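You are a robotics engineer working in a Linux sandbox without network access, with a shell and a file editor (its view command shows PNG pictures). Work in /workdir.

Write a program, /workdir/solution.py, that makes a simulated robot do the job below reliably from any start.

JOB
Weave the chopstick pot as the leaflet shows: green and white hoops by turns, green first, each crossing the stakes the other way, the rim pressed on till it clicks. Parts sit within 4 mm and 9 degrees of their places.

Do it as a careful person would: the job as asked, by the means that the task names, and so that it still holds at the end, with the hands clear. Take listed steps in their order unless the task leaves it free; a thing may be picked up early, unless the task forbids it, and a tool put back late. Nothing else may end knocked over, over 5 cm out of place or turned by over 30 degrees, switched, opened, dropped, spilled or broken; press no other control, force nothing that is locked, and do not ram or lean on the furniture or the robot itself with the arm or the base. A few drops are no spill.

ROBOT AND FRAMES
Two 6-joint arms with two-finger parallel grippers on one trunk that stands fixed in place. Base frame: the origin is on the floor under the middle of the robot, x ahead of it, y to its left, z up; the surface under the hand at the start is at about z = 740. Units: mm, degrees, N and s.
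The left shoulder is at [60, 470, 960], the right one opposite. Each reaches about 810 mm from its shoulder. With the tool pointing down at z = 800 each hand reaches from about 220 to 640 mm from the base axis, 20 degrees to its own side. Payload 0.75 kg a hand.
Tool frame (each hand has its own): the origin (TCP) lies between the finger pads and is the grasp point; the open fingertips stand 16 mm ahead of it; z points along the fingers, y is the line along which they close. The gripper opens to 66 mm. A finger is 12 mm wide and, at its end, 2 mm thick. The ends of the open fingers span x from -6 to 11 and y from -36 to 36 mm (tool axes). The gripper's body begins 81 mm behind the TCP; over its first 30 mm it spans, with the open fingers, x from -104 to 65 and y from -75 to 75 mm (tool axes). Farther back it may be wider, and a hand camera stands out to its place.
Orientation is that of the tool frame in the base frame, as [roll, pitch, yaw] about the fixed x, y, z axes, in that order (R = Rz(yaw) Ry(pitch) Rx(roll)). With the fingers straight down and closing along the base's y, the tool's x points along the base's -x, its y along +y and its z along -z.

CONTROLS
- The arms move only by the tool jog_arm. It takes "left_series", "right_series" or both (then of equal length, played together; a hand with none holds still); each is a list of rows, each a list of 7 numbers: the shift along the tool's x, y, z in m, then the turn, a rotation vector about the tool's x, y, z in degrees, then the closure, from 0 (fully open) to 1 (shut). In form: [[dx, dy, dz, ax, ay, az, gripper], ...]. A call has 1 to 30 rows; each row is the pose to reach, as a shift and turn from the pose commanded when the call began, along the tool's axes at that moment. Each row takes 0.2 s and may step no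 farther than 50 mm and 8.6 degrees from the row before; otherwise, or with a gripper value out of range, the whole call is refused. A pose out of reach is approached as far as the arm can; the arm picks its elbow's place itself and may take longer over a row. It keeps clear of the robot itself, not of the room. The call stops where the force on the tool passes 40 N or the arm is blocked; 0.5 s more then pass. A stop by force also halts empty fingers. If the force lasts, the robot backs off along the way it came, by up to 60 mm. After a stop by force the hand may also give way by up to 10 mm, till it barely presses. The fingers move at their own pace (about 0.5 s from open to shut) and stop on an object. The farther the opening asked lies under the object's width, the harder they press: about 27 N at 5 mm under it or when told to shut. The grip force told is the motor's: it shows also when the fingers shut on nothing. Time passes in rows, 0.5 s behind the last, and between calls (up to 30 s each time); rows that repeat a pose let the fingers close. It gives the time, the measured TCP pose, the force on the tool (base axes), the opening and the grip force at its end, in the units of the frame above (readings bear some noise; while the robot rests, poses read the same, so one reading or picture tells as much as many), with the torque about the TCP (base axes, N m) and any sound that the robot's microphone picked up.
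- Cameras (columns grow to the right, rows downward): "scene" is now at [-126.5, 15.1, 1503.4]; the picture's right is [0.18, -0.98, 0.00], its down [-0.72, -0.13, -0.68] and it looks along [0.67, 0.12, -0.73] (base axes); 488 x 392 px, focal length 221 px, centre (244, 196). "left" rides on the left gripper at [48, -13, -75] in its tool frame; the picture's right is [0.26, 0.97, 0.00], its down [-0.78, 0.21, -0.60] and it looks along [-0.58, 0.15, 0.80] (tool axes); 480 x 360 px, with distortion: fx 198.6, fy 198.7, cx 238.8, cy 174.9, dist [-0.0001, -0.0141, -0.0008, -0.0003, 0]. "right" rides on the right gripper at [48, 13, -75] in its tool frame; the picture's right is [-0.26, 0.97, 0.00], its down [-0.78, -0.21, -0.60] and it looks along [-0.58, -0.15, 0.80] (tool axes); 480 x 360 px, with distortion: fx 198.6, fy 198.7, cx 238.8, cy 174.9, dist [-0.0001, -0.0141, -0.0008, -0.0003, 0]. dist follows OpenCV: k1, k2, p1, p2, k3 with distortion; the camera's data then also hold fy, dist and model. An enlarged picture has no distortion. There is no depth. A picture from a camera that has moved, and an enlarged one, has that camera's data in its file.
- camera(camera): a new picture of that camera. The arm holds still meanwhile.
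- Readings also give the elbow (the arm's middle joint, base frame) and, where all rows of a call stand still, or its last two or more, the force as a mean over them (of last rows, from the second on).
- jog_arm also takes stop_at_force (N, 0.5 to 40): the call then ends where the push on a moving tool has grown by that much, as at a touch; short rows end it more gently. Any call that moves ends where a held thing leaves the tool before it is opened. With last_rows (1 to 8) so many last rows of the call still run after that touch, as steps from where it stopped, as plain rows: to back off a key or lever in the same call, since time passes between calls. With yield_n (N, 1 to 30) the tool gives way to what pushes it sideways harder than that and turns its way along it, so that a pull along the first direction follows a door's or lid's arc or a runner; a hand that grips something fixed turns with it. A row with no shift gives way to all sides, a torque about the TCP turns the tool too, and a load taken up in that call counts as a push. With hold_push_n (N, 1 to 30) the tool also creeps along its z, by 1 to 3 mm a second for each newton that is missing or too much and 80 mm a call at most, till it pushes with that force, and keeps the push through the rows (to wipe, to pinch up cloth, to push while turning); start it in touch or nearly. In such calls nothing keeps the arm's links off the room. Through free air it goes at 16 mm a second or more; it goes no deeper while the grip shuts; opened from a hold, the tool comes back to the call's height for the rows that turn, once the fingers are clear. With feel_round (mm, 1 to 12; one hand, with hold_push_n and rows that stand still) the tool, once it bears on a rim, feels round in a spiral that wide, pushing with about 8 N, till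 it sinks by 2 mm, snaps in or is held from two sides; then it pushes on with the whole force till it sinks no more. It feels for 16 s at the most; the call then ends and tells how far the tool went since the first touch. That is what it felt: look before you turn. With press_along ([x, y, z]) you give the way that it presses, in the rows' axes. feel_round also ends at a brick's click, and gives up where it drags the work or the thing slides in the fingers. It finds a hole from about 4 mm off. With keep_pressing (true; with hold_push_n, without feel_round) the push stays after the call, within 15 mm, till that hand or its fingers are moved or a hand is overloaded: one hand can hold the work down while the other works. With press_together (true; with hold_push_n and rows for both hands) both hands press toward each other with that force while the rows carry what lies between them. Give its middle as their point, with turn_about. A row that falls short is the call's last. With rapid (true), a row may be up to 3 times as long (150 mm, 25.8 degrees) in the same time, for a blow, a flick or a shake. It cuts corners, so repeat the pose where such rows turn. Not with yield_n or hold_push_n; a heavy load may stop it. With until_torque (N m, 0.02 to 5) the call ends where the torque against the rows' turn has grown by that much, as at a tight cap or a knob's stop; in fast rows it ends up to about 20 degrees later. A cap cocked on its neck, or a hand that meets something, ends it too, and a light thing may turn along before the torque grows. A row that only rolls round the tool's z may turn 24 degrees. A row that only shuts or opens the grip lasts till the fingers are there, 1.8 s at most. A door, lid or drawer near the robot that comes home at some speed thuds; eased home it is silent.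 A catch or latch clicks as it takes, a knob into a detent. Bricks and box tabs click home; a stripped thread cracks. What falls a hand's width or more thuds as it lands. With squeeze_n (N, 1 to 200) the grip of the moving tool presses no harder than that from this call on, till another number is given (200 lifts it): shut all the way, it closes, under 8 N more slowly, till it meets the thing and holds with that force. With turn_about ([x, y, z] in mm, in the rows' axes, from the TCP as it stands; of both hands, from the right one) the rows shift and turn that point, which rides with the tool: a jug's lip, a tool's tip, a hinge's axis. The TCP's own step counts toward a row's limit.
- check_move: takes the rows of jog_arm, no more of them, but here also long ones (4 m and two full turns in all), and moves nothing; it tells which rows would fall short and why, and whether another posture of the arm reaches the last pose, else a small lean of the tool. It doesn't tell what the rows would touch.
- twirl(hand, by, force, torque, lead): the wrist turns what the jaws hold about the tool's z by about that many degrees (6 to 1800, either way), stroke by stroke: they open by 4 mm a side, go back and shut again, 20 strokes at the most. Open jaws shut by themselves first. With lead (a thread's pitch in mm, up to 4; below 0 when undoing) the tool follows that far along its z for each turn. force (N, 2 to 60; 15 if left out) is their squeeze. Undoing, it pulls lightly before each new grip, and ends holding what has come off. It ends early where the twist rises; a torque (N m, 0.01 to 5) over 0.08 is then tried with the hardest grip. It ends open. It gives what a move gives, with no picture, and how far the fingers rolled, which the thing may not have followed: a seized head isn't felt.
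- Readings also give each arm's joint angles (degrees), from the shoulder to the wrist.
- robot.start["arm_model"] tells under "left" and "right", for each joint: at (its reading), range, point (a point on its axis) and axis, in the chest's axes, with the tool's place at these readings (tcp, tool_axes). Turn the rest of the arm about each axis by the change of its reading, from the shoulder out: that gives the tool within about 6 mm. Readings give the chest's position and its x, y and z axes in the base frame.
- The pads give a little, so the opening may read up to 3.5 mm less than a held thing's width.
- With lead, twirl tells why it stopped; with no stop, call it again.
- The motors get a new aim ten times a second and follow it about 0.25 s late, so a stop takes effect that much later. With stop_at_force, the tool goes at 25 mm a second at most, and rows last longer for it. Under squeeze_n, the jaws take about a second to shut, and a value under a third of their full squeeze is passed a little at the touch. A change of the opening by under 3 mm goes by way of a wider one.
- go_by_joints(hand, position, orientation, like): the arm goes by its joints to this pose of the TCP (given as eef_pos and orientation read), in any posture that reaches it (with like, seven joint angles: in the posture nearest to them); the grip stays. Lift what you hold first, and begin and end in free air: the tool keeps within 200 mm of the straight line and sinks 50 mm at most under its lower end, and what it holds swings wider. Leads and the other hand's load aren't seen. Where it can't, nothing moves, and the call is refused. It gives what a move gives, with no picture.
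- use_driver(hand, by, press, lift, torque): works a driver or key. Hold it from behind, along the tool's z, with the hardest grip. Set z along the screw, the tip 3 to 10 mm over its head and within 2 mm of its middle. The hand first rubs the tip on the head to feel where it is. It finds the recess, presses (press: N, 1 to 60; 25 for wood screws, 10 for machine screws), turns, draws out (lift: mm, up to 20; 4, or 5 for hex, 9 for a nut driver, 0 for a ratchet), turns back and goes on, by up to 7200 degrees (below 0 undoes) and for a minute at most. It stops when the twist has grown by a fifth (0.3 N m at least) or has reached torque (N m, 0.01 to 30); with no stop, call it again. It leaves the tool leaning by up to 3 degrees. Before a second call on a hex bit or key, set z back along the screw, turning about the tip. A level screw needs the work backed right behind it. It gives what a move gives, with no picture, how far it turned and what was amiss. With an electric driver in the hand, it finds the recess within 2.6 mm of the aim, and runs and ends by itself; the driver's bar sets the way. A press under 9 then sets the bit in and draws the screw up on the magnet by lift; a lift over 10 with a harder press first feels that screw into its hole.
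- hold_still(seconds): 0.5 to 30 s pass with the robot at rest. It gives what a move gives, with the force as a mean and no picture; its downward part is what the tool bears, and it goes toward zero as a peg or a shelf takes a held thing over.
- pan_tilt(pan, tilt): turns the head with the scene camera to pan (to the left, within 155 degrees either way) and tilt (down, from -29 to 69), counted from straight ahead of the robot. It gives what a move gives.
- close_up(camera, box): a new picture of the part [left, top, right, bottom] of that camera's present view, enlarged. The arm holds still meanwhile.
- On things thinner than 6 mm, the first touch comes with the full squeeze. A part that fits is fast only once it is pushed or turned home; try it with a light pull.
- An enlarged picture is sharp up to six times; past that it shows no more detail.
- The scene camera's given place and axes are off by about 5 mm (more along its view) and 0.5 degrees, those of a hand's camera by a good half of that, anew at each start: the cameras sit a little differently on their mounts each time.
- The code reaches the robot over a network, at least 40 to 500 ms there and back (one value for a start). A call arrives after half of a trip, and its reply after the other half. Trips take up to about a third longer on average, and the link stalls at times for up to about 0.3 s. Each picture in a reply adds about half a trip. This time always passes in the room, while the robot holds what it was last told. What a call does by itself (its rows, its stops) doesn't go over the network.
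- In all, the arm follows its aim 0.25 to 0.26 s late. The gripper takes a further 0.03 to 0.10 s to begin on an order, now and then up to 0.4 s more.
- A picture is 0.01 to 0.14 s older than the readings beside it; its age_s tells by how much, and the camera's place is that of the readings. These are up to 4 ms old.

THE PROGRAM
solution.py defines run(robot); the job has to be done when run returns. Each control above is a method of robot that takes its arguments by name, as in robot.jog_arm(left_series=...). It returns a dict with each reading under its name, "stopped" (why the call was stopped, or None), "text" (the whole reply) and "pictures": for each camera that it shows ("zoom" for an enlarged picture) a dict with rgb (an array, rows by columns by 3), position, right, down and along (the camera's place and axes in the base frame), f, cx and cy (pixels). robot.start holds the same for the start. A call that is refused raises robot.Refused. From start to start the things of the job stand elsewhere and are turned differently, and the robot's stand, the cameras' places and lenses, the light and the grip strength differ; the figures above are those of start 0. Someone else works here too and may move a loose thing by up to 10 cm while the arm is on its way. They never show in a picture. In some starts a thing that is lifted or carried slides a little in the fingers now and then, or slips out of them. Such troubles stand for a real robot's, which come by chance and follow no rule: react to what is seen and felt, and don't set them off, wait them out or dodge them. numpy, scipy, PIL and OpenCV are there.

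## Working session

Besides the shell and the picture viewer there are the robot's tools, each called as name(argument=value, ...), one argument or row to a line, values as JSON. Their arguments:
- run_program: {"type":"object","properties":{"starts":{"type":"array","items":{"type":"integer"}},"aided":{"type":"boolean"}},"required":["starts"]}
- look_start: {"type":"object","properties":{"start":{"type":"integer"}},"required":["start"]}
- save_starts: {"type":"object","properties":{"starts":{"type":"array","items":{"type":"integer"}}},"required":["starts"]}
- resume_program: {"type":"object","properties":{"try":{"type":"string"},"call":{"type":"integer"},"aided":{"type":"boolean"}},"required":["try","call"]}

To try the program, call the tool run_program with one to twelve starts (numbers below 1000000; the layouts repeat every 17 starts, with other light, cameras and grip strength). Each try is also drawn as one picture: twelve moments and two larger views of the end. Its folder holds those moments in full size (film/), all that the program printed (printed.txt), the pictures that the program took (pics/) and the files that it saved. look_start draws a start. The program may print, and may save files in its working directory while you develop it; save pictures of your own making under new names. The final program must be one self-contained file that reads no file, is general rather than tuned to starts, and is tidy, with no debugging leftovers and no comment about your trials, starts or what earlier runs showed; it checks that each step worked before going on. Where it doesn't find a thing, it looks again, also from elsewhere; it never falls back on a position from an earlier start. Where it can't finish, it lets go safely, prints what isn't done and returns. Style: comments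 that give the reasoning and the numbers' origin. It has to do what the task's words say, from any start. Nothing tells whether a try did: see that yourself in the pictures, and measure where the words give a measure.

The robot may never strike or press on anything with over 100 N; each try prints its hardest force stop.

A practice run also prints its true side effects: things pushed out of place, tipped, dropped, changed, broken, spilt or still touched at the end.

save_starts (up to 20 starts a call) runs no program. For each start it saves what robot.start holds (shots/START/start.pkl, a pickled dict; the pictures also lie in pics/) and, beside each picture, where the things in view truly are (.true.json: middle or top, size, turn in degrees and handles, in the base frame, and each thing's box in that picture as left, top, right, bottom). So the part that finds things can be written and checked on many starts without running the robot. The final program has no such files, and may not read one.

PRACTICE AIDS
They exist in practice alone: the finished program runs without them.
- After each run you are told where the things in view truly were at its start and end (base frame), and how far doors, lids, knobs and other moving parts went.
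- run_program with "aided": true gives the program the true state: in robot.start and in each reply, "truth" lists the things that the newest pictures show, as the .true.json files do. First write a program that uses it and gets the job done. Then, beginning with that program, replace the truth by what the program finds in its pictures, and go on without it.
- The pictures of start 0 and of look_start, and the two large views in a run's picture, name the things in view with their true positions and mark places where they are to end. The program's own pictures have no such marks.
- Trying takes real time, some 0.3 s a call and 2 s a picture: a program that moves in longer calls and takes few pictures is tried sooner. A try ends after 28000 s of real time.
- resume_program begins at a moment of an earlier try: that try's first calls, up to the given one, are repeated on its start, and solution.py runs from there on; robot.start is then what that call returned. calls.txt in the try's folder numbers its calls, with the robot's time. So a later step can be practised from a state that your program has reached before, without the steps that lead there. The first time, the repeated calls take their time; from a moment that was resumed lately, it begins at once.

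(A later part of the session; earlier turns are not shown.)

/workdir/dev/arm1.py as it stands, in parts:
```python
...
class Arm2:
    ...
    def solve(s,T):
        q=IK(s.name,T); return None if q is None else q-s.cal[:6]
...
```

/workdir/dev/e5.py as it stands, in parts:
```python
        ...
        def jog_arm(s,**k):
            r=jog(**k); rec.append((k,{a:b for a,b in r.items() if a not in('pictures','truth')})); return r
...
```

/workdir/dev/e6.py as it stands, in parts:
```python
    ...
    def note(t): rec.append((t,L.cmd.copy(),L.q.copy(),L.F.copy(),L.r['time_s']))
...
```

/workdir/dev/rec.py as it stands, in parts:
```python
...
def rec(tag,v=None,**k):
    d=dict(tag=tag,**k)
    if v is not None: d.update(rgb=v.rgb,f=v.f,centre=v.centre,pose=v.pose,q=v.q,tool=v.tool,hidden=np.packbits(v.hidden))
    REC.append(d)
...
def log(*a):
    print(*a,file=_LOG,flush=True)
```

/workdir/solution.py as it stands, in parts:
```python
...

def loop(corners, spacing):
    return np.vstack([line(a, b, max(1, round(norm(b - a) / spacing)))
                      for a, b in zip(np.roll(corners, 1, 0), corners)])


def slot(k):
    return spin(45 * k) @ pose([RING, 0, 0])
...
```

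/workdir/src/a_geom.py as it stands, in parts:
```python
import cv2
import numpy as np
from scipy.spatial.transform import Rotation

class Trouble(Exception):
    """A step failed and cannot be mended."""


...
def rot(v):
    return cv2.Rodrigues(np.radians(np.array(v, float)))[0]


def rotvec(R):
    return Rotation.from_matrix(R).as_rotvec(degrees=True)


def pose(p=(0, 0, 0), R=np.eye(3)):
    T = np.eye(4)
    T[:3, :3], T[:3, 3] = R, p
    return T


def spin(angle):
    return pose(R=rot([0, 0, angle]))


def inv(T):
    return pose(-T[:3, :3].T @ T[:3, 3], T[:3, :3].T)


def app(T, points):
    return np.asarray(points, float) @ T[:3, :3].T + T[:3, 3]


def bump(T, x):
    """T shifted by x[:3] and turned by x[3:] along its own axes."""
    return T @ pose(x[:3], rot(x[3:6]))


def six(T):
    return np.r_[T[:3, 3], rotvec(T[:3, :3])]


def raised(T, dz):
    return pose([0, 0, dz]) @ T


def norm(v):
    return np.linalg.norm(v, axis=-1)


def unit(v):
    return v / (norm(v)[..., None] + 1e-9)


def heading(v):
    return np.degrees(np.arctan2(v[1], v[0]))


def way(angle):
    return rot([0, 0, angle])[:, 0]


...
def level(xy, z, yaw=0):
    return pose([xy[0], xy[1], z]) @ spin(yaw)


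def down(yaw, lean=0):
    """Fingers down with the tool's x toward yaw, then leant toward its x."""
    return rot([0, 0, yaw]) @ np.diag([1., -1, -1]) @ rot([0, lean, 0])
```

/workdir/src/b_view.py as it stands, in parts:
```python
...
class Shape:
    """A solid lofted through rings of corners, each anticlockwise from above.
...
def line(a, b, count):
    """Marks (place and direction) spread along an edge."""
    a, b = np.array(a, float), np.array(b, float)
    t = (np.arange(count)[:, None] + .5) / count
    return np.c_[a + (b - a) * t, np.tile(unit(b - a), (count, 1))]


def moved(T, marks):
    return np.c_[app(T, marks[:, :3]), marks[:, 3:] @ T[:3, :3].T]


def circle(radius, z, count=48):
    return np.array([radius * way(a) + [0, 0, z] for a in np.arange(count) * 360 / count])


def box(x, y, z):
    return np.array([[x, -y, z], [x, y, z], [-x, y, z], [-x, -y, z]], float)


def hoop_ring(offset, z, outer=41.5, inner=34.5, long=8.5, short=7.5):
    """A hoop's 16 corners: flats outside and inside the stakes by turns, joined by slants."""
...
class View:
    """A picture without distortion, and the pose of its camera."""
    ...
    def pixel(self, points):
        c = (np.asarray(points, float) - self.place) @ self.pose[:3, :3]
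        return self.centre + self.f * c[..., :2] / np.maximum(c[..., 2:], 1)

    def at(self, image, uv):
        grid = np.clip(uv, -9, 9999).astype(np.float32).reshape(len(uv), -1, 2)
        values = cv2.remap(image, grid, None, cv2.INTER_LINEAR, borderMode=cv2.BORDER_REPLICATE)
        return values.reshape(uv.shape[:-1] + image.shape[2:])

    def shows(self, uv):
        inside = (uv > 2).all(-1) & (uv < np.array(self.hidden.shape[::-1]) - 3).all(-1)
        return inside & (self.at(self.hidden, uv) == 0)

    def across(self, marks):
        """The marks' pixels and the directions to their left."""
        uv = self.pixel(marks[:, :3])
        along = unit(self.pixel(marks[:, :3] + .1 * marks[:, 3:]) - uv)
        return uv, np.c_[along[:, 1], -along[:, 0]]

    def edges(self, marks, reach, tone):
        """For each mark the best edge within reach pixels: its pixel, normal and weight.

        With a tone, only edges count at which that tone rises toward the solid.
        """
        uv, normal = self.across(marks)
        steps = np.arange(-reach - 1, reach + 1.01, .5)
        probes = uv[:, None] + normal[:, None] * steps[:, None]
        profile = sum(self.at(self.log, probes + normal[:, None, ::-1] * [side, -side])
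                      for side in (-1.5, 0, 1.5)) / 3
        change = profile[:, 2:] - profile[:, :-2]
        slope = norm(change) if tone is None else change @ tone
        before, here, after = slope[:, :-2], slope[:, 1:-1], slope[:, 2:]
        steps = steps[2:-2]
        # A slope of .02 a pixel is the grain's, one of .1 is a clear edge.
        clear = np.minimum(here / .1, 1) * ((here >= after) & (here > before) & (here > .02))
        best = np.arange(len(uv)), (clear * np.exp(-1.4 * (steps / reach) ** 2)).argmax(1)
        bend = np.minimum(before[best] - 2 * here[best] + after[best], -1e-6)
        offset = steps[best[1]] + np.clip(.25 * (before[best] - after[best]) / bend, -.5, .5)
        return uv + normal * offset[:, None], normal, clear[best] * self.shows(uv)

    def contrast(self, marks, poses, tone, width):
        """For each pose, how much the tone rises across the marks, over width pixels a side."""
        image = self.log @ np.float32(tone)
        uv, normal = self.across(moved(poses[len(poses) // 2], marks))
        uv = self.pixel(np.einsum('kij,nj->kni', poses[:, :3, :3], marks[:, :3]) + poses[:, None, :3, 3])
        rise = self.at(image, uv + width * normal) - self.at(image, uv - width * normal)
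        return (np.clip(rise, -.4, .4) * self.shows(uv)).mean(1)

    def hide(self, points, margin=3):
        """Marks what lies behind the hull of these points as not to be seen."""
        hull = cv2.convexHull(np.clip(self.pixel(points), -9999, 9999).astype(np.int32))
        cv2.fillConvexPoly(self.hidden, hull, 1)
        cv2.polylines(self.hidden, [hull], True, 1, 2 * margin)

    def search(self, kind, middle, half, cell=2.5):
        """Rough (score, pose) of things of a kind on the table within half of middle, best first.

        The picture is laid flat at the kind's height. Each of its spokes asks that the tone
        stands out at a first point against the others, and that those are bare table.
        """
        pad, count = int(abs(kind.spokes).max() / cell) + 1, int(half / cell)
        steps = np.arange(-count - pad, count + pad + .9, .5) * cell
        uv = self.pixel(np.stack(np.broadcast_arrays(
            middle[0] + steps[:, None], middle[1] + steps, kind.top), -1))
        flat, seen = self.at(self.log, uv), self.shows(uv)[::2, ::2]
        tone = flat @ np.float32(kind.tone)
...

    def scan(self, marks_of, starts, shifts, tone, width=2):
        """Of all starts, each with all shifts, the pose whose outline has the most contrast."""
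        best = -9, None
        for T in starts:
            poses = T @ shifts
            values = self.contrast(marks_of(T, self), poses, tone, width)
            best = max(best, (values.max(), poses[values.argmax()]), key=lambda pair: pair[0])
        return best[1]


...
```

```bash
cd /workdir; cp -r src /tmp/src_old; python3 - <<'EOF'
s=open('src/a_geom.py').read()
s=s.replace('''import cv2
import numpy as np
''','''import copy
import itertools
from collections import namedtuple

import cv2
import numpy as np
''').replace('''    """A step failed and cannot be mended."""''','''    """A check failed: the step has to be tried anew."""''')
s+='''def upright(T):
    return level(T[:2, 3], T[2, 3], heading(T[:3, 0]))


def tilt(T):
    return np.degrees(np.arccos(np.clip(T[2, 2], -1, 1)))


def apart(A, B):
    """Distance between two poses as seen from above."""
    return norm(A[:2, 3] - B[:2, 3])


def off_line(points, a, b):
    """Distance of points from the segment between a and b."""
    t = np.clip((points - a) @ (b - a) / ((b - a) @ (b - a) + 1e-9), 0, 1)
    return norm(points - a - t[..., None] * (b - a))


def nudges(*ranges):
    """All small poses from (half range, step) for each of x, y, z and the turns about them."""
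    ranges = [r or (0, 1) for r in ranges + (None,) * (6 - len(ranges))]
    steps = [np.arange(-(half // step), half // step + 1) * step for half, step in ranges]
    return np.array([bump(np.eye(4), x) for x in itertools.product(*steps)])


def slope_of(function, x):
    value = function(x)
    return value, np.stack([(function(x + d) - value) / .001 for d in .001 * np.eye(len(x))], 1)


'''
open('src/a_geom.py','w').write(s)

s=open('src/b_view.py').read()
s=s.replace('''def moved(T, marks):''','''def loop(corners, spacing):
    return np.vstack([line(a, b, max(1, round(norm(b - a) / spacing)))
                      for a, b in zip(np.roll(corners, 1, 0), corners)])


def moved(T, marks):''')
s=s.replace('''        """For each mark the best edge within reach pixels: its pixel, normal and weight.

        With a tone, only edges count at which that tone rises toward the solid.
        """''','''        """For each mark the best edge within reach pixels: its pixel, normal and weight.

        Only edges count at which the tone (weights of log red, green, blue) rises to the left.
        """''').replace('''        change = profile[:, 2:] - profile[:, :-2]
        slope = norm(change) if tone is None else change @ tone
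''','''        slope = (profile[:, 2:] - profile[:, :-2]) @ tone
''')
a=s.index('    def contrast('); b=s.index('    def search(')
s=s[:a]+'''    def contrast(self, marks, poses, tone, width):
        """For each pose, how much the tone rises across the marks, over width mm a side."""
        image = self.log @ np.float32(tone)
        middle = moved(poses[len(poses) // 2], marks)
        normal = self.across(middle)[1] * np.maximum(width * self.f / norm(middle[:, :3] - self.place), 1.5)[:, None]
        uv = self.pixel(np.einsum('kij,nj->kni', poses[:, :3, :3], marks[:, :3]) + poses[:, None, :3, 3])
        rise = self.at(image, uv + normal) - self.at(image, uv - normal)
        return (np.clip(rise, -.4, .4) * self.shows(uv)).sum(1)

    def behind(self, solids):
        """The same picture, with what lies behind the hulls of these point sets left out."""
        view = copy.copy(self)
        view.hidden = self.hidden.copy()
        for points in solids:
            hull = cv2.convexHull(np.clip(self.pixel(points), -9999, 9999).astype(np.int32))
            cv2.fillConvexPoly(view.hidden, hull, 1)
            cv2.polylines(view.hidden, [hull], True, 1, 7)
        return view

'''+s[b:]
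a=s.index('    def scan(')
s=s[:a].rstrip()+'''


# A model is a list of (view, marks_of, tone); marks_of(pose, view) gives marks in its frame.
Sighting = namedtuple('Sighting', 'pose share doubt')


def scan(model, starts, shifts, width):
    """Of all starts, each with all shifts, the pose whose outline has the most contrast."""
    tried = []
    for T in starts:
        values = sum(view.contrast(marks_of(T, view), T @ shifts, tone, width) for view, marks_of, tone in model)
        tried.append((values.max(), T @ shifts[values.argmax()]))
    return max(tried, key=lambda pair: pair[0])[1]


def fit(model, start, spread, reaches=(6, 5, 4, 3, 2, 2, 1.5)):
    """Lays a model onto the edges in pictures, the search narrowing through reaches (pixels).

    spread tells how far it may shift and turn from start along its own axes. Gives the pose,
    the share of the marks in view that lie on an edge, and the pose's covariance.
    """
    x = np.zeros(6)
    prior = np.diag(1 / np.array(spread, float) ** 2)
    for reach in reaches:
        T = bump(start, x)
        views, marks = [part[0] for part in model], [marks_of(T, view) for view, marks_of, _ in model]
        found = [view.edges(moved(T, m), reach, tone) for (view, _, tone), m in zip(model, marks)]
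        clear = np.concatenate([weight for _, _, weight in found])

        def gaps(x):
            T = bump(start, x)
            return np.concatenate([((view.pixel(app(T, m[:, :3])) - uv) * normal).sum(1)
                                   for view, m, (uv, normal, _) in zip(views, marks, found)])

        gap, slopes = slope_of(gaps, x)
        step = np.zeros(6)
        for _ in range(4):
            weight = clear / (1 + ((gap + slopes @ step) / (.25 * reach)) ** 2)
            known = slopes.T @ (slopes * weight[:, None])
            step = -np.linalg.solve(known + prior, slopes.T @ (weight * gap) + prior @ x)
        x = x + step
    hits = ((clear > 0) & (abs(gap + slopes @ step) < 1.2)).sum()
    shown = sum(view.shows(view.pixel(app(T, m[:, :3]))).sum() for view, m in zip(views, marks))
    # Neighbouring marks err alike, so they count half; the .001 keeps a ring's turn finite.
    return Sighting(bump(start, x), hits / max(shown, 30), np.linalg.inv(known / 2 + .001 * np.eye(6)))


'''
s=s.replace('def search(self, kind,','def search(self, thing,').replace('kind.','thing.').replace('of things of a kind on the table','of such things on the table').replace("at the kind's height","at the thing's height")
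open('src/b_view.py','w').write(s)
EOF
cat > src/c_arm.py <<'EOF'
# ---------------------------------------------------------------- arms

# Links, from robot.start["arm_model"]: shoulder to elbow, elbow to wrist, wrist to TCP.
UPPER, FORE, HAND = 305.9, 300., 199.8
# The middle of the fingertips. This and the finger's shape are from the hand cameras' pictures.
TIP = np.array([3., 0, 16])
# A finger: corners (x, y from its pad outward, z) of the wedge and of the knuckle behind it.
FINGER = [np.array([[x, y, z] for xs, ys, z in part for x in xs for y in ys], float) for part in (
    [((-3, 9), (-.5, 4), 17), ((-25, 19), (-.5, 25), -34)],
    [((-40, 19), (0, 25), -34), ((-45, 28), (5, 27), -43), ((-45, 28), (5, 30), -62)])]
# The edges of its outline: the back, the end and the lower side.
FINGER_EDGES = np.vstack([line([7.9, 3.3, 16], [13.7, 15.1, -12], 14), line([-1.65, .35, 16], [7.9, .35, 16], 12),
                          line([-11.6, 3, -12], [-1.65, .35, 16], 14)])
# Height of the TCP on its way: the fingertips and a held ring clear the stakes by 30 mm.
CRUISE = 955


class Arm:
    """One arm with its camera, made to go where it is told to within a millimetre.

    Joints are counted as waist, shoulder, elbow, roll, wrist and spin. Two things stand
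    between a command and the tool. Friction leaves each joint behind its aim by an amount
    that depends on the way it last moved (lag); the aims are led by that much. And the
    readings are off by some degrees (errors); pictures of level things show by how much.
    """

    def __init__(self, robot, name):
        self.robot, self.name = robot, name
        self.side = 1 if name == 'left' else -1
        self.shoulder = np.array([60, 470 * self.side, 960.])
        self.read(robot.start)
        self.aim, self.closure = self.forward(self.q), 0.
        first = View(robot.start['pictures'][name])
        self.lens = first.f, first.centre
        self.mount = self.told_mount = inv(self.aim) @ first.pose
        # Reading minus aim after moving up (first row) and down; refined with every move.
        self.lag = np.array([[-.15, -.65, -.35, -.15, -.15, -.3], [.15, 1.6, .5, .15, .15, .3]])
        # Six joint errors, six of the camera's mount, and x, y, yaw of the thing in view.
        self.errors = np.zeros(15)
        self.doubt = np.diag(np.array([1.5, 1.5, 1.5, 3, 3, 3, .4, .4, .6, .3, .3, .3, 0, 0, 0]) ** 2)
        self.base = self.errors, self.doubt

    # ---- kinematics

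    def forward(self, q):
        upper = rot([0, 0, q[0]]) @ rot([0, q[1], 0])
        fore = upper @ rot([0, q[2], 0])
        tool = fore @ rot([0, 0, q[3]]) @ rot([0, q[4], 0]) @ rot([0, 0, q[5]])
        return pose(self.shoulder + UPPER * upper[:, 2] + FORE * fore[:, 2] + HAND * tool[:, 2], tool)

    def wrist(self, T):
        return T[:3, 3] - HAND * T[:3, 2] - self.shoulder

    def backward(self, T):
        """Joints for a pose; one out of reach gives the stretched arm."""
        w = self.wrist(T)
        d = np.clip(norm(w), 50, UPPER + FORE - .01)
        shoulder = np.degrees(np.arctan2(norm(w[:2]), w[2])
                              - np.arccos((UPPER ** 2 + d * d - FORE ** 2) / (2 * UPPER * d)))
        elbow = np.degrees(np.arccos((d * d - UPPER ** 2 - FORE ** 2) / (2 * UPPER * FORE)))
        rest = (rot([0, 0, heading(w)]) @ rot([0, shoulder + elbow, 0])).T @ T[:3, :3]
        return np.r_[heading(w), shoulder, elbow, Rotation.from_matrix(rest).as_euler('ZYZ', degrees=True)]

    def joints(self, T):
        return self.backward(T) - self.errors[:6]

    @property
    def tool(self):
        return self.forward(self.q + self.errors[:6])

    def reaches(self, T, spare=10):
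        """Whether a pose is within reach, with a bend left in the elbow and room in the joints."""
        q, w = self.joints(T), self.wrist(T)
        return (norm(w[:2]) > 150 and norm(w) < UPPER + FORE - spare
                and q[1] < 86 and abs(q[3]) < 80 and 12 < q[4] < 120 and abs(q[5]) < 160)

    def within(self, T):
        """The pose, drawn toward the shoulder as far as it takes to be in reach."""
        w = self.wrist(T)
        over = norm(w[:2]) - np.sqrt((UPPER + FORE - 10) ** 2 - w[2] ** 2)
        return pose(max(over, 0) * way(heading(-w))) @ T

    def distance(self, T):
        return norm(T[:2, 3] - self.shoulder[:2])

    def bearing(self, T):
        """Direction from a place toward the shoulder: the tool's yaw with no spin."""
        return heading(self.shoulder[:2] - T[:2, 3])

    # ---- seeing

    def camera(self, q, errors):
        return bump(self.forward(q + errors[:6]), errors[6:12]) @ self.mount

    def vantage(self, T, distance, turn=0, lean=5):
        """The steepest pose from which the camera sees a place in front of the fingers."""
        sight = self.mount[:3, 3] + distance * unit(np.array([-.22, 0, 1]))
        turned = [down(self.bearing(T), a) @ rot([0, 0, turn]) for a in range(lean, -50, -5)]
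        poses = [pose(T[:3, 3] - R @ sight, R) for R in turned]
        return next((X for X in poses if self.reaches(X, 15) and X[2, 3] > CRUISE - 20),
                    self.within(poses[len(poses) // 2]))

    def look(self, points, fingers=False):
        """The closest enlargement that shows these points; the fingers are left out of it."""
        f, centre = self.lens
        c = app(inv(self.camera(self.q, self.errors)), np.reshape(points, (-1, 3)))
        size = np.array([480, 360])
        uv = np.clip(centre + f * c[:, :2] / np.maximum(c[:, 2:], 1), 0, size)
        half = size * np.clip((np.ptp(uv, axis=0) / size).max(), 1 / 6, .99) / 2
        middle = np.clip((uv.min(0) + uv.max(0)) / 2, half, size - half)
        reply = self.robot.close_up(camera=self.name, box=np.r_[middle - half, middle + half].tolist())
        view = View(reply['pictures']['zoom'])
        view.q = self.q = self.backward(view.pose @ inv(self.told_mount))
        view.pose, view.tool = self.camera(self.q, self.errors), self.tool
        return view if fingers else view.behind(app(view.tool, (part + [0, self.opening / 2, 0]) * [1, side, 1])
                                                for side in (-1, 1) for part in FINGER)

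    def find_mount(self):
        """The camera sits some millimetres off its told place; the fingers show by how much."""
        one = FINGER_EDGES + [0, self.opening / 2, 0, 0, 0, 0]
        marks = np.vstack([one, one * [1, -1, 1, -1, 1, -1]])
        view = self.look(app(self.tool, marks[:, :3] * [1.5, 1.2, 1]), fingers=True)
        model = [(view, lambda T, view: marks, np.array([0, -1., 0]))]
        rough = scan(model, [view.tool @ pose([0, 0, z]) for z in range(-8, 9, 2)], nudges((9, .8), (9, .8)), .6)
        seen = fit(model, rough, (4, 4, 4, .05, .05, .1))
        rec('mount', view, T=seen.pose, m=marks); log('mount', self.name, six(inv(view.tool) @ seen.pose), seen.share)  #D
        if seen.share > .7:
            self.mount = inv(seen.pose) @ view.tool @ self.mount
        return seen.share > .7

    def calibrate(self, view, seen, height, again=False):
        """Refines the errors (Kalman filter) from a level thing of known height.

        The errors change a little with posture, so each new thing starts from the base ones;
        again tells that it is the thing last seen, and hasn't moved. Returns its new pose.
        """
        relative = inv(view.pose) @ seen.pose
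        if not again:
            self.errors = self.base[0].copy()
            T = self.camera(view.q, self.errors) @ relative
            self.errors[12:] = *T[:2, 3], heading(T[:3, 0])
            self.doubt = np.pad(self.base[1][:12, :12], (0, 3)) + np.diag([.2] * 6 + [0] * 6 + [300, 300, 100]) ** 2

        def gaps(x):
            return six(inv(level(x[12:], height, x[14])) @ self.camera(view.q, x) @ relative)

        # What constant errors leave unexplained between near postures: .4 mm and .15 degrees.
        x, noise = self.errors, seen.doubt + np.diag([.4, .4, .4, .15, .15, .15]) ** 2
        for _ in range(2):
            gap, slopes = slope_of(gaps, x)
            gain = self.doubt @ slopes.T @ np.linalg.inv(slopes @ self.doubt @ slopes.T + noise)
            x = self.errors - gain @ (gap + slopes @ (self.errors - x))
        self.errors, self.doubt = x, self.doubt - gain @ slopes @ self.doubt
        view.pose, view.tool = self.camera(view.q, x), self.forward(view.q + x[:6])
        return view.pose @ relative

    # ---- moving

    def read(self, reply):
        R = Rotation.from_euler('xyz', reply[self.name + '_orientation'], degrees=True).as_matrix()
        self.q = self.backward(pose(reply[self.name + '_eef_pos'], R))
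        self.force = np.array(reply[self.name + '_contact_force'])
        self.opening = reply[self.name + '_gripper_width']
        self.reply = reply

    def send(self, aims):
        """Plays joint aims as rows of jog_arm. Returns whether it ran to the end."""
        poses, last = [], self.backward(self.aim)
        for q in aims:
            step = six(inv(self.forward(last)) @ self.forward(q))
            count = int(max(norm(step[:3]) / 46, norm(step[3:]) / 8)) + 1
            poses += [self.forward(last + (q - last) * (i + 1) / count) for i in range(count)]
            last = q
        for i in range(0, len(poses), 30):
            rows = [[*(six(inv(self.aim) @ T) * ([.001] * 3 + [1] * 3)).tolist(), self.closure]
                    for T in poses[i:i + 30]]
            self.read(self.robot.jog_arm(**{self.name + '_series': rows}))
            self.aim = poses[i:i + 30][-1]
            note(self)  #D
            if self.reply['stopped']:
                self.aim = self.forward(self.q - self.lag.mean(0))
                return False
        return True

    def follow(self, path, free=True):
        """Goes through joint readings, leading each joint by its lag.

        In free air it learns the lag, and a stop is a trouble.
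        """
        path = np.array([self.q, *path])
        sense = np.sign(np.diff(path, axis=0)) * (np.ptp(path, axis=0) > .03)
        lead = sense * (self.lag[1] - self.lag[0]) / 2 - self.lag.mean(0)
        done = self.send([path[0] + lead[0], *(path[1:] + lead), path[-1] + lead[-1]])
        if free:
            if not done:
                raise Trouble(f'the {self.name} arm was stopped: {self.reply["stopped"]}')
            miss = np.clip(self.q - path[-1], -1, 1)
            self.lag += miss * np.where(sense[-1] > 0, [[.4], [.2]], [[.2], [.4]]) * abs(sense[-1])

    def between(self, A, B, step):
        """Joint readings along the straight way from A to B, easing in and out."""
        first, last = self.joints(A), self.joints(B)
        count = int(1.3 * max(norm(B[:3, 3] - A[:3, 3]) / step, norm(last - first) / 7)) + 1
        path = []
        for t in np.arange(1, count + 1) / count:
            t = .5 * t + .25 - .25 * np.cos(np.pi * t)
            z = unit(A[:3, 2] * (1 - t) + B[:3, 2] * t)
            x = unit(np.cross([0, 1, 0], z))
            wrist = self.shoulder + self.wrist(A) * (1 - t) + self.wrist(B) * t
            q = self.joints(pose(wrist + HAND * z, np.c_[x, np.cross(z, x), z]))
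            path.append(np.r_[q[:5], first[5] * (1 - t) + last[5] * t])
        return path

    def move(self, *poses, step=35, free=True):
        poses = [self.tool, *poses]
        self.follow([q for A, B in zip(poses, poses[1:]) for q in self.between(A, B, step)], free)

    def lane(self, T, height=CRUISE):
        """The way from a pose up to a height."""
        rise = height - T[2, 3]
        return [self.within(raised(T, rise * t)) for t in (.4, 1) if rise > 5]

    def travel(self, T, height=CRUISE):
        """Up, across and down, so that nothing on the table is in the way."""
        self.move(*self.lane(self.tool, height), *self.lane(T, height)[::-1], T)

    def park(self):
        self.travel(pose([330, 470 * self.side, 1020], down(180)))

    def trim(self, T, point=TIP, near=1.5, high=1.5, tries=6):
        """Brings a point (tool frame) to where pose T has it: within near across, high in height.

        Every joint that moves adds its own scatter, so the last millimetres are left to the
        waist and the wrist, and to the shoulder and the spin only if they must. Returns whether
        it was there to begin with.
        """
        def miss(q):
            now = self.forward(q + self.errors[:6])
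            return np.r_[app(now, point) - app(T, point), rotvec(now[:3, :3] @ T[:3, :3].T)]

        for count in range(tries):
            gap, slopes = slope_of(miss, self.q)
            log('      trim', gap)  #D
            if norm(gap[:2]) < near and abs(gap[2]) < high and norm(gap[3:5]) < 1.1 and abs(gap[5]) < .8:
                return count == 0
            if norm(gap[3:5]) > 1 or norm(gap[:3]) > 6:
                self.move(T, step=15)
                continue
            rows, joints = [0, 1], [0, 4]
            for row, joint, wrong in ((2, 1, abs(gap[2]) > high), (5, 5, abs(gap[5]) > .6)):
                rows, joints = rows + [row] * int(wrong), joints + [joint] * int(wrong)
            change = np.zeros(6)
            change[joints] = -np.linalg.solve(slopes[np.ix_(rows, joints)], gap[rows])
            change[abs(change) * norm(slopes[:3].T) < near / 2 * (np.arange(6) < 5)] = 0
            self.follow([self.q + change])
        return False

    def swing(self, point, depth):
        """Shift of a point (base frame) as the shoulder alone lowers it by depth, and the angle."""
        arm = point - self.shoulder
        reach = norm(arm[:2])
        return depth * np.r_[arm[:2] * arm[2] / reach ** 2, -1], np.degrees(depth / reach)

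    def sink(self, point, depth):
        """Lowers a point (tool frame) by the shoulder alone, which strays least from its way."""
        angle = self.swing(app(self.tool, point), depth)[1]
        steps = np.linspace(0, angle, int(depth / 3) + 2)[1:]
        self.follow([self.q + [0, a, 0, 0, 0, 0] for a in steps], free=False)

    def load(self, force):
        """How far the joints' aims must lead for the fingertips to press down with a force.

        Shoulder and elbow give by 1 degree for 5.6 N m. A lower aim for the tool would push sideways too.
        """
        lever = slope_of(lambda q: app(self.forward(q), TIP), self.q)[1][2] * 180 / np.pi / 1000
        return -force * lever / 5.6 * [0, 1, 1, 0, 0, 0]

    def press(self, force):
        self.follow([self.q + self.load(force) * t for t in (.3, .6, 1, 1.001, 1.002)], free=False)

    def set_jaws(self, opening):
        """The opening that the jaws take during the next move."""
        self.closure = float(np.clip(1 - opening / 66, 0, 1))

    def grip(self, opening):
        self.set_jaws(opening)
        self.send([self.q - self.lag.mean(0)] * 4)


EOF
cat > src/d_parts.py <<'EOF'
# ---------------------------------------------------------------- the parts
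# Sizes were measured in close pictures of the parts.

TABLE = 740
DECK = 160          # x of the front edge of the robot's own deck, from check_move
HOOP_HEIGHT = 14.3
STAKE_LENGTH = 151
# A stake, from its blunt lower end: thin along x, and pointed over its top 8 mm.
STAKE = Shape([box(1.25, 5.5, 0), box(1.25, 5.5, STAKE_LENGTH - 8), box(.4, 2, STAKE_LENGTH)], spacing=1)
# Bamboo is yellower than the foot and the table, whatever the shade.
BAMBOO = np.array([-1, 2.2, -1])


def stake_marks(T, view, low, high):
    marks = STAKE.outline(T, view)
    return marks[(marks[:, 2] >= low) & (marks[:, 2] <= high)]


def rays(*radii):
    return np.stack([circle(r, 0, 20)[:, :2] for r in radii], 1)


class Thing:
    """Something on the table; its pose is that of the middle of its top.

    top: the height of that. period: the turn after which it looks the same. tone and rise:
    how, and by how much, it stands out from the red-brown table. For spokes, slack and
    headings, see View.search.
    """
    slack, headings = 3, (0,)

    def __init__(self, T=None):
        self.pose = T

    def model(self, view, T=None):
        """What to fit; given a rough pose, without what is hidden there."""
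        return [(view, self.shape.outline, self.tone)]

    def turns(self):
        return np.arange(-self.period / 2, self.period / 2, 4)

    def measure(self, view, T, turns=(-4, 0, 4)):
        """Its sighting, from a pose that is right to within 7 mm."""
        T = scan(self.model(view), [T @ spin(a) for a in turns], nudges((7, 1.4), (7, 1.4)), 1)
        return fit(self.model(view, T), T, (10, 10, 10, 4, 4, 5))

    def find(self, view, near, half):
        """Sightings of such things within half of a place, the nearest first."""
        found = [self.measure(view, T, self.turns()) for _, T in view.search(self, near[:3, 3], half)[:5]]
        return sorted(filter(self.sure, found), key=lambda seen: apart(seen.pose, near))

    def sure(self, seen):
        """True outlines are found to two thirds or more, those of look-alikes to a half at most."""
        return seen.share > .6 and abs(seen.pose[2, 3] - self.top) < 25 and tilt(seen.pose) < 12

    def solid(self):
        """Points on it for the hand to keep clear of."""
        return app(self.pose, circle(self.radius, 0, 24))

    def room(self, points):
        """Distance from its edge, as seen from above."""
        return norm(points - self.pose[:2, 3]) - self.radius

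    def around(self, margin):
        return app(self.pose, circle(self.radius + margin, 0, 12))


class Hoop(Thing):
    """Its x points at a flat that runs outside a stake."""
    top, radius, period, wall, height = TABLE + HOOP_HEIGHT, 43, 90, 1.4, HOOP_HEIGHT
    shape = Shape([hoop_ring(.69, -height), hoop_ring(.69, 0), hoop_ring(-.69, 0), hoop_ring(-.69, -height)], True)
    spokes, slack = rays(39, 57, 21), 6
    # Where to grip it, with x along the wall: the slants lie between stakes, the flats don't.
    holds = [spin(90 * k) @ level((35.6, 13.8 * s), 0, 138 * s) for k in range(4) for s in (-1, 1)]
    other_holds = [spin(90 * k) @ level((41.5, 0), 0, 90) for k in range(4)]


class Green(Hoop):
    name, tone, rise = 'green hoop', np.array([-1, .6, 0]), .5


class White(Hoop):
    name, tone, rise = 'white hoop', np.array([0, 0, 1.]), .55


class Rim(Thing):
    """A ring with a funnelled groove underneath, which takes the stakes at any turn."""
    name, tone, rise = 'rim', np.array([0, 1., -1]), 1
    top, radius, period, wall, height = TABLE + 14, 44.25, 1, 12.5, 14
    shape = Shape([circle(r, z) for r, z in ((44.25, -14), (44.25, -2), (42.25, 0),
                                              (33.75, 0), (31.75, -2), (31.75, -14))], True, 9)
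    spokes = rays(38, 58, 19)
    holds, other_holds = [spin(a) @ level((38, 0), 0, 90) for a in range(0, 360, 20)], []


class Holder(Thing):
    """A block with eight slots for stakes, some of them filled."""

    def __init__(self, filled):
        super().__init__()
        self.filled = set(filled)

    def seat(self, k):
        """Where a stake stands in slot k."""
        return self.slots[k] @ pose([0, 0, -self.depth])

    def outline(self, T, view):
        return np.vstack([self.edge] + [moved(self.slots[k], self.mouth) for k in range(8) if k not in self.filled])

    def cover(self):
        """Solids that stand on it and hide a part of it."""
        return [app(self.slots[k], np.vstack([box(1.25, 5.5, 0), box(1.25 + self.sway, 5.5, STAKE_LENGTH - self.depth)]))
                for k in self.filled]

    def model(self, view, T=None):
        return [(view if T is None else view.behind(app(T, c) for c in self.cover()), self.outline, self.tone)]

    def solid(self):
        columns = [app(self.seat(k), box(1.25 + self.sway, 5.5, z))
                   for k in self.filled for z in np.linspace(self.depth, STAKE_LENGTH, 12)]
        return app(self.pose, np.vstack([self.edge[:, :3]] + columns))


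class Rack(Holder):
    """Its slots are wide, so the tops of its stakes sway by 3 mm along the row."""
    name, tone, rise = 'rack', np.array([0, 1, -.5]), .3
    top, period, depth, sway = TABLE + 30, 180, 24, 3.5
    slots = [pose([28 * k - 98, 0, 0]) for k in range(8)]
    edge = np.vstack([loop(box(115, 22.1, 0), 4)])
    mouth = loop(box(1.85, 6.4, 0)[::-1], 3)
    spokes = np.array([[[x, 12 * s], [x, 38 * s]] for x in range(-105, 106, 30) for s in (-1, 1)]
                      + [[[108 * s, y], [132 * s, y]] for s in (-1, 1) for y in (-12, -4, 4, 12)])
    slack, headings = 4, range(0, 180, 5)

    def turns(self):
        return -3, 0, 3

    def room(self, points):
        return off_line(points, *app(self.pose, [[-100, 0, 0], [100, 0, 0]])[:, :2]) - 25

    def around(self, margin):
        return app(self.pose, box(115 + margin, 22 + margin, 0))


class Pot(Holder):
    """The foot, and what has been built on it."""
    name, tone, rise = 'foot', np.array([.5, .5, 0]), .45
    top, radius, period, depth, sway = TABLE + 26, 50, 45, 22, .5
    tips = STAKE_LENGTH - depth
    slots = [spin(45 * k) @ pose([38, 0, 0]) for k in range(8)]
    # The bevel round its top, and each slot's mouth and throat.
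    edge = np.vstack([loop(circle(50, -2, 96), 9), loop(circle(48, 0, 96), 9)])
    mouth = np.vstack([loop(box(2.37, 6.75, 0)[::-1], 2), loop(box(1.37, 5.75, -1.2)[::-1], 2)])
    spokes = np.vstack([rays(44, 66), rays(20, 66)])

    def __init__(self):
        super().__init__(())
        self.hoops = []

    def place(self, n):
        """Where hoop n ends; each is turned by one stake against the one below."""
        return level((0, 0), HOOP_HEIGHT * (n + 1), 45 * n)

    def cover(self):
        rings = [app(self.place(n), Hoop.shape.corners) for n in range(len(self.hoops))]
        return super().cover() + ([np.vstack(rings)] if rings else [])

    def tops(self, T, view):
        return np.vstack([moved(self.seat(k), stake_marks(T @ self.seat(k), view, STAKE_LENGTH - 13, STAKE_LENGTH))
                          for k in self.filled])

    def model(self, view, T=None):
        return super().model(view, T) + [(view, self.tops, BAMBOO)] * bool(self.filled)


EOF
```

```text
(no output)
```

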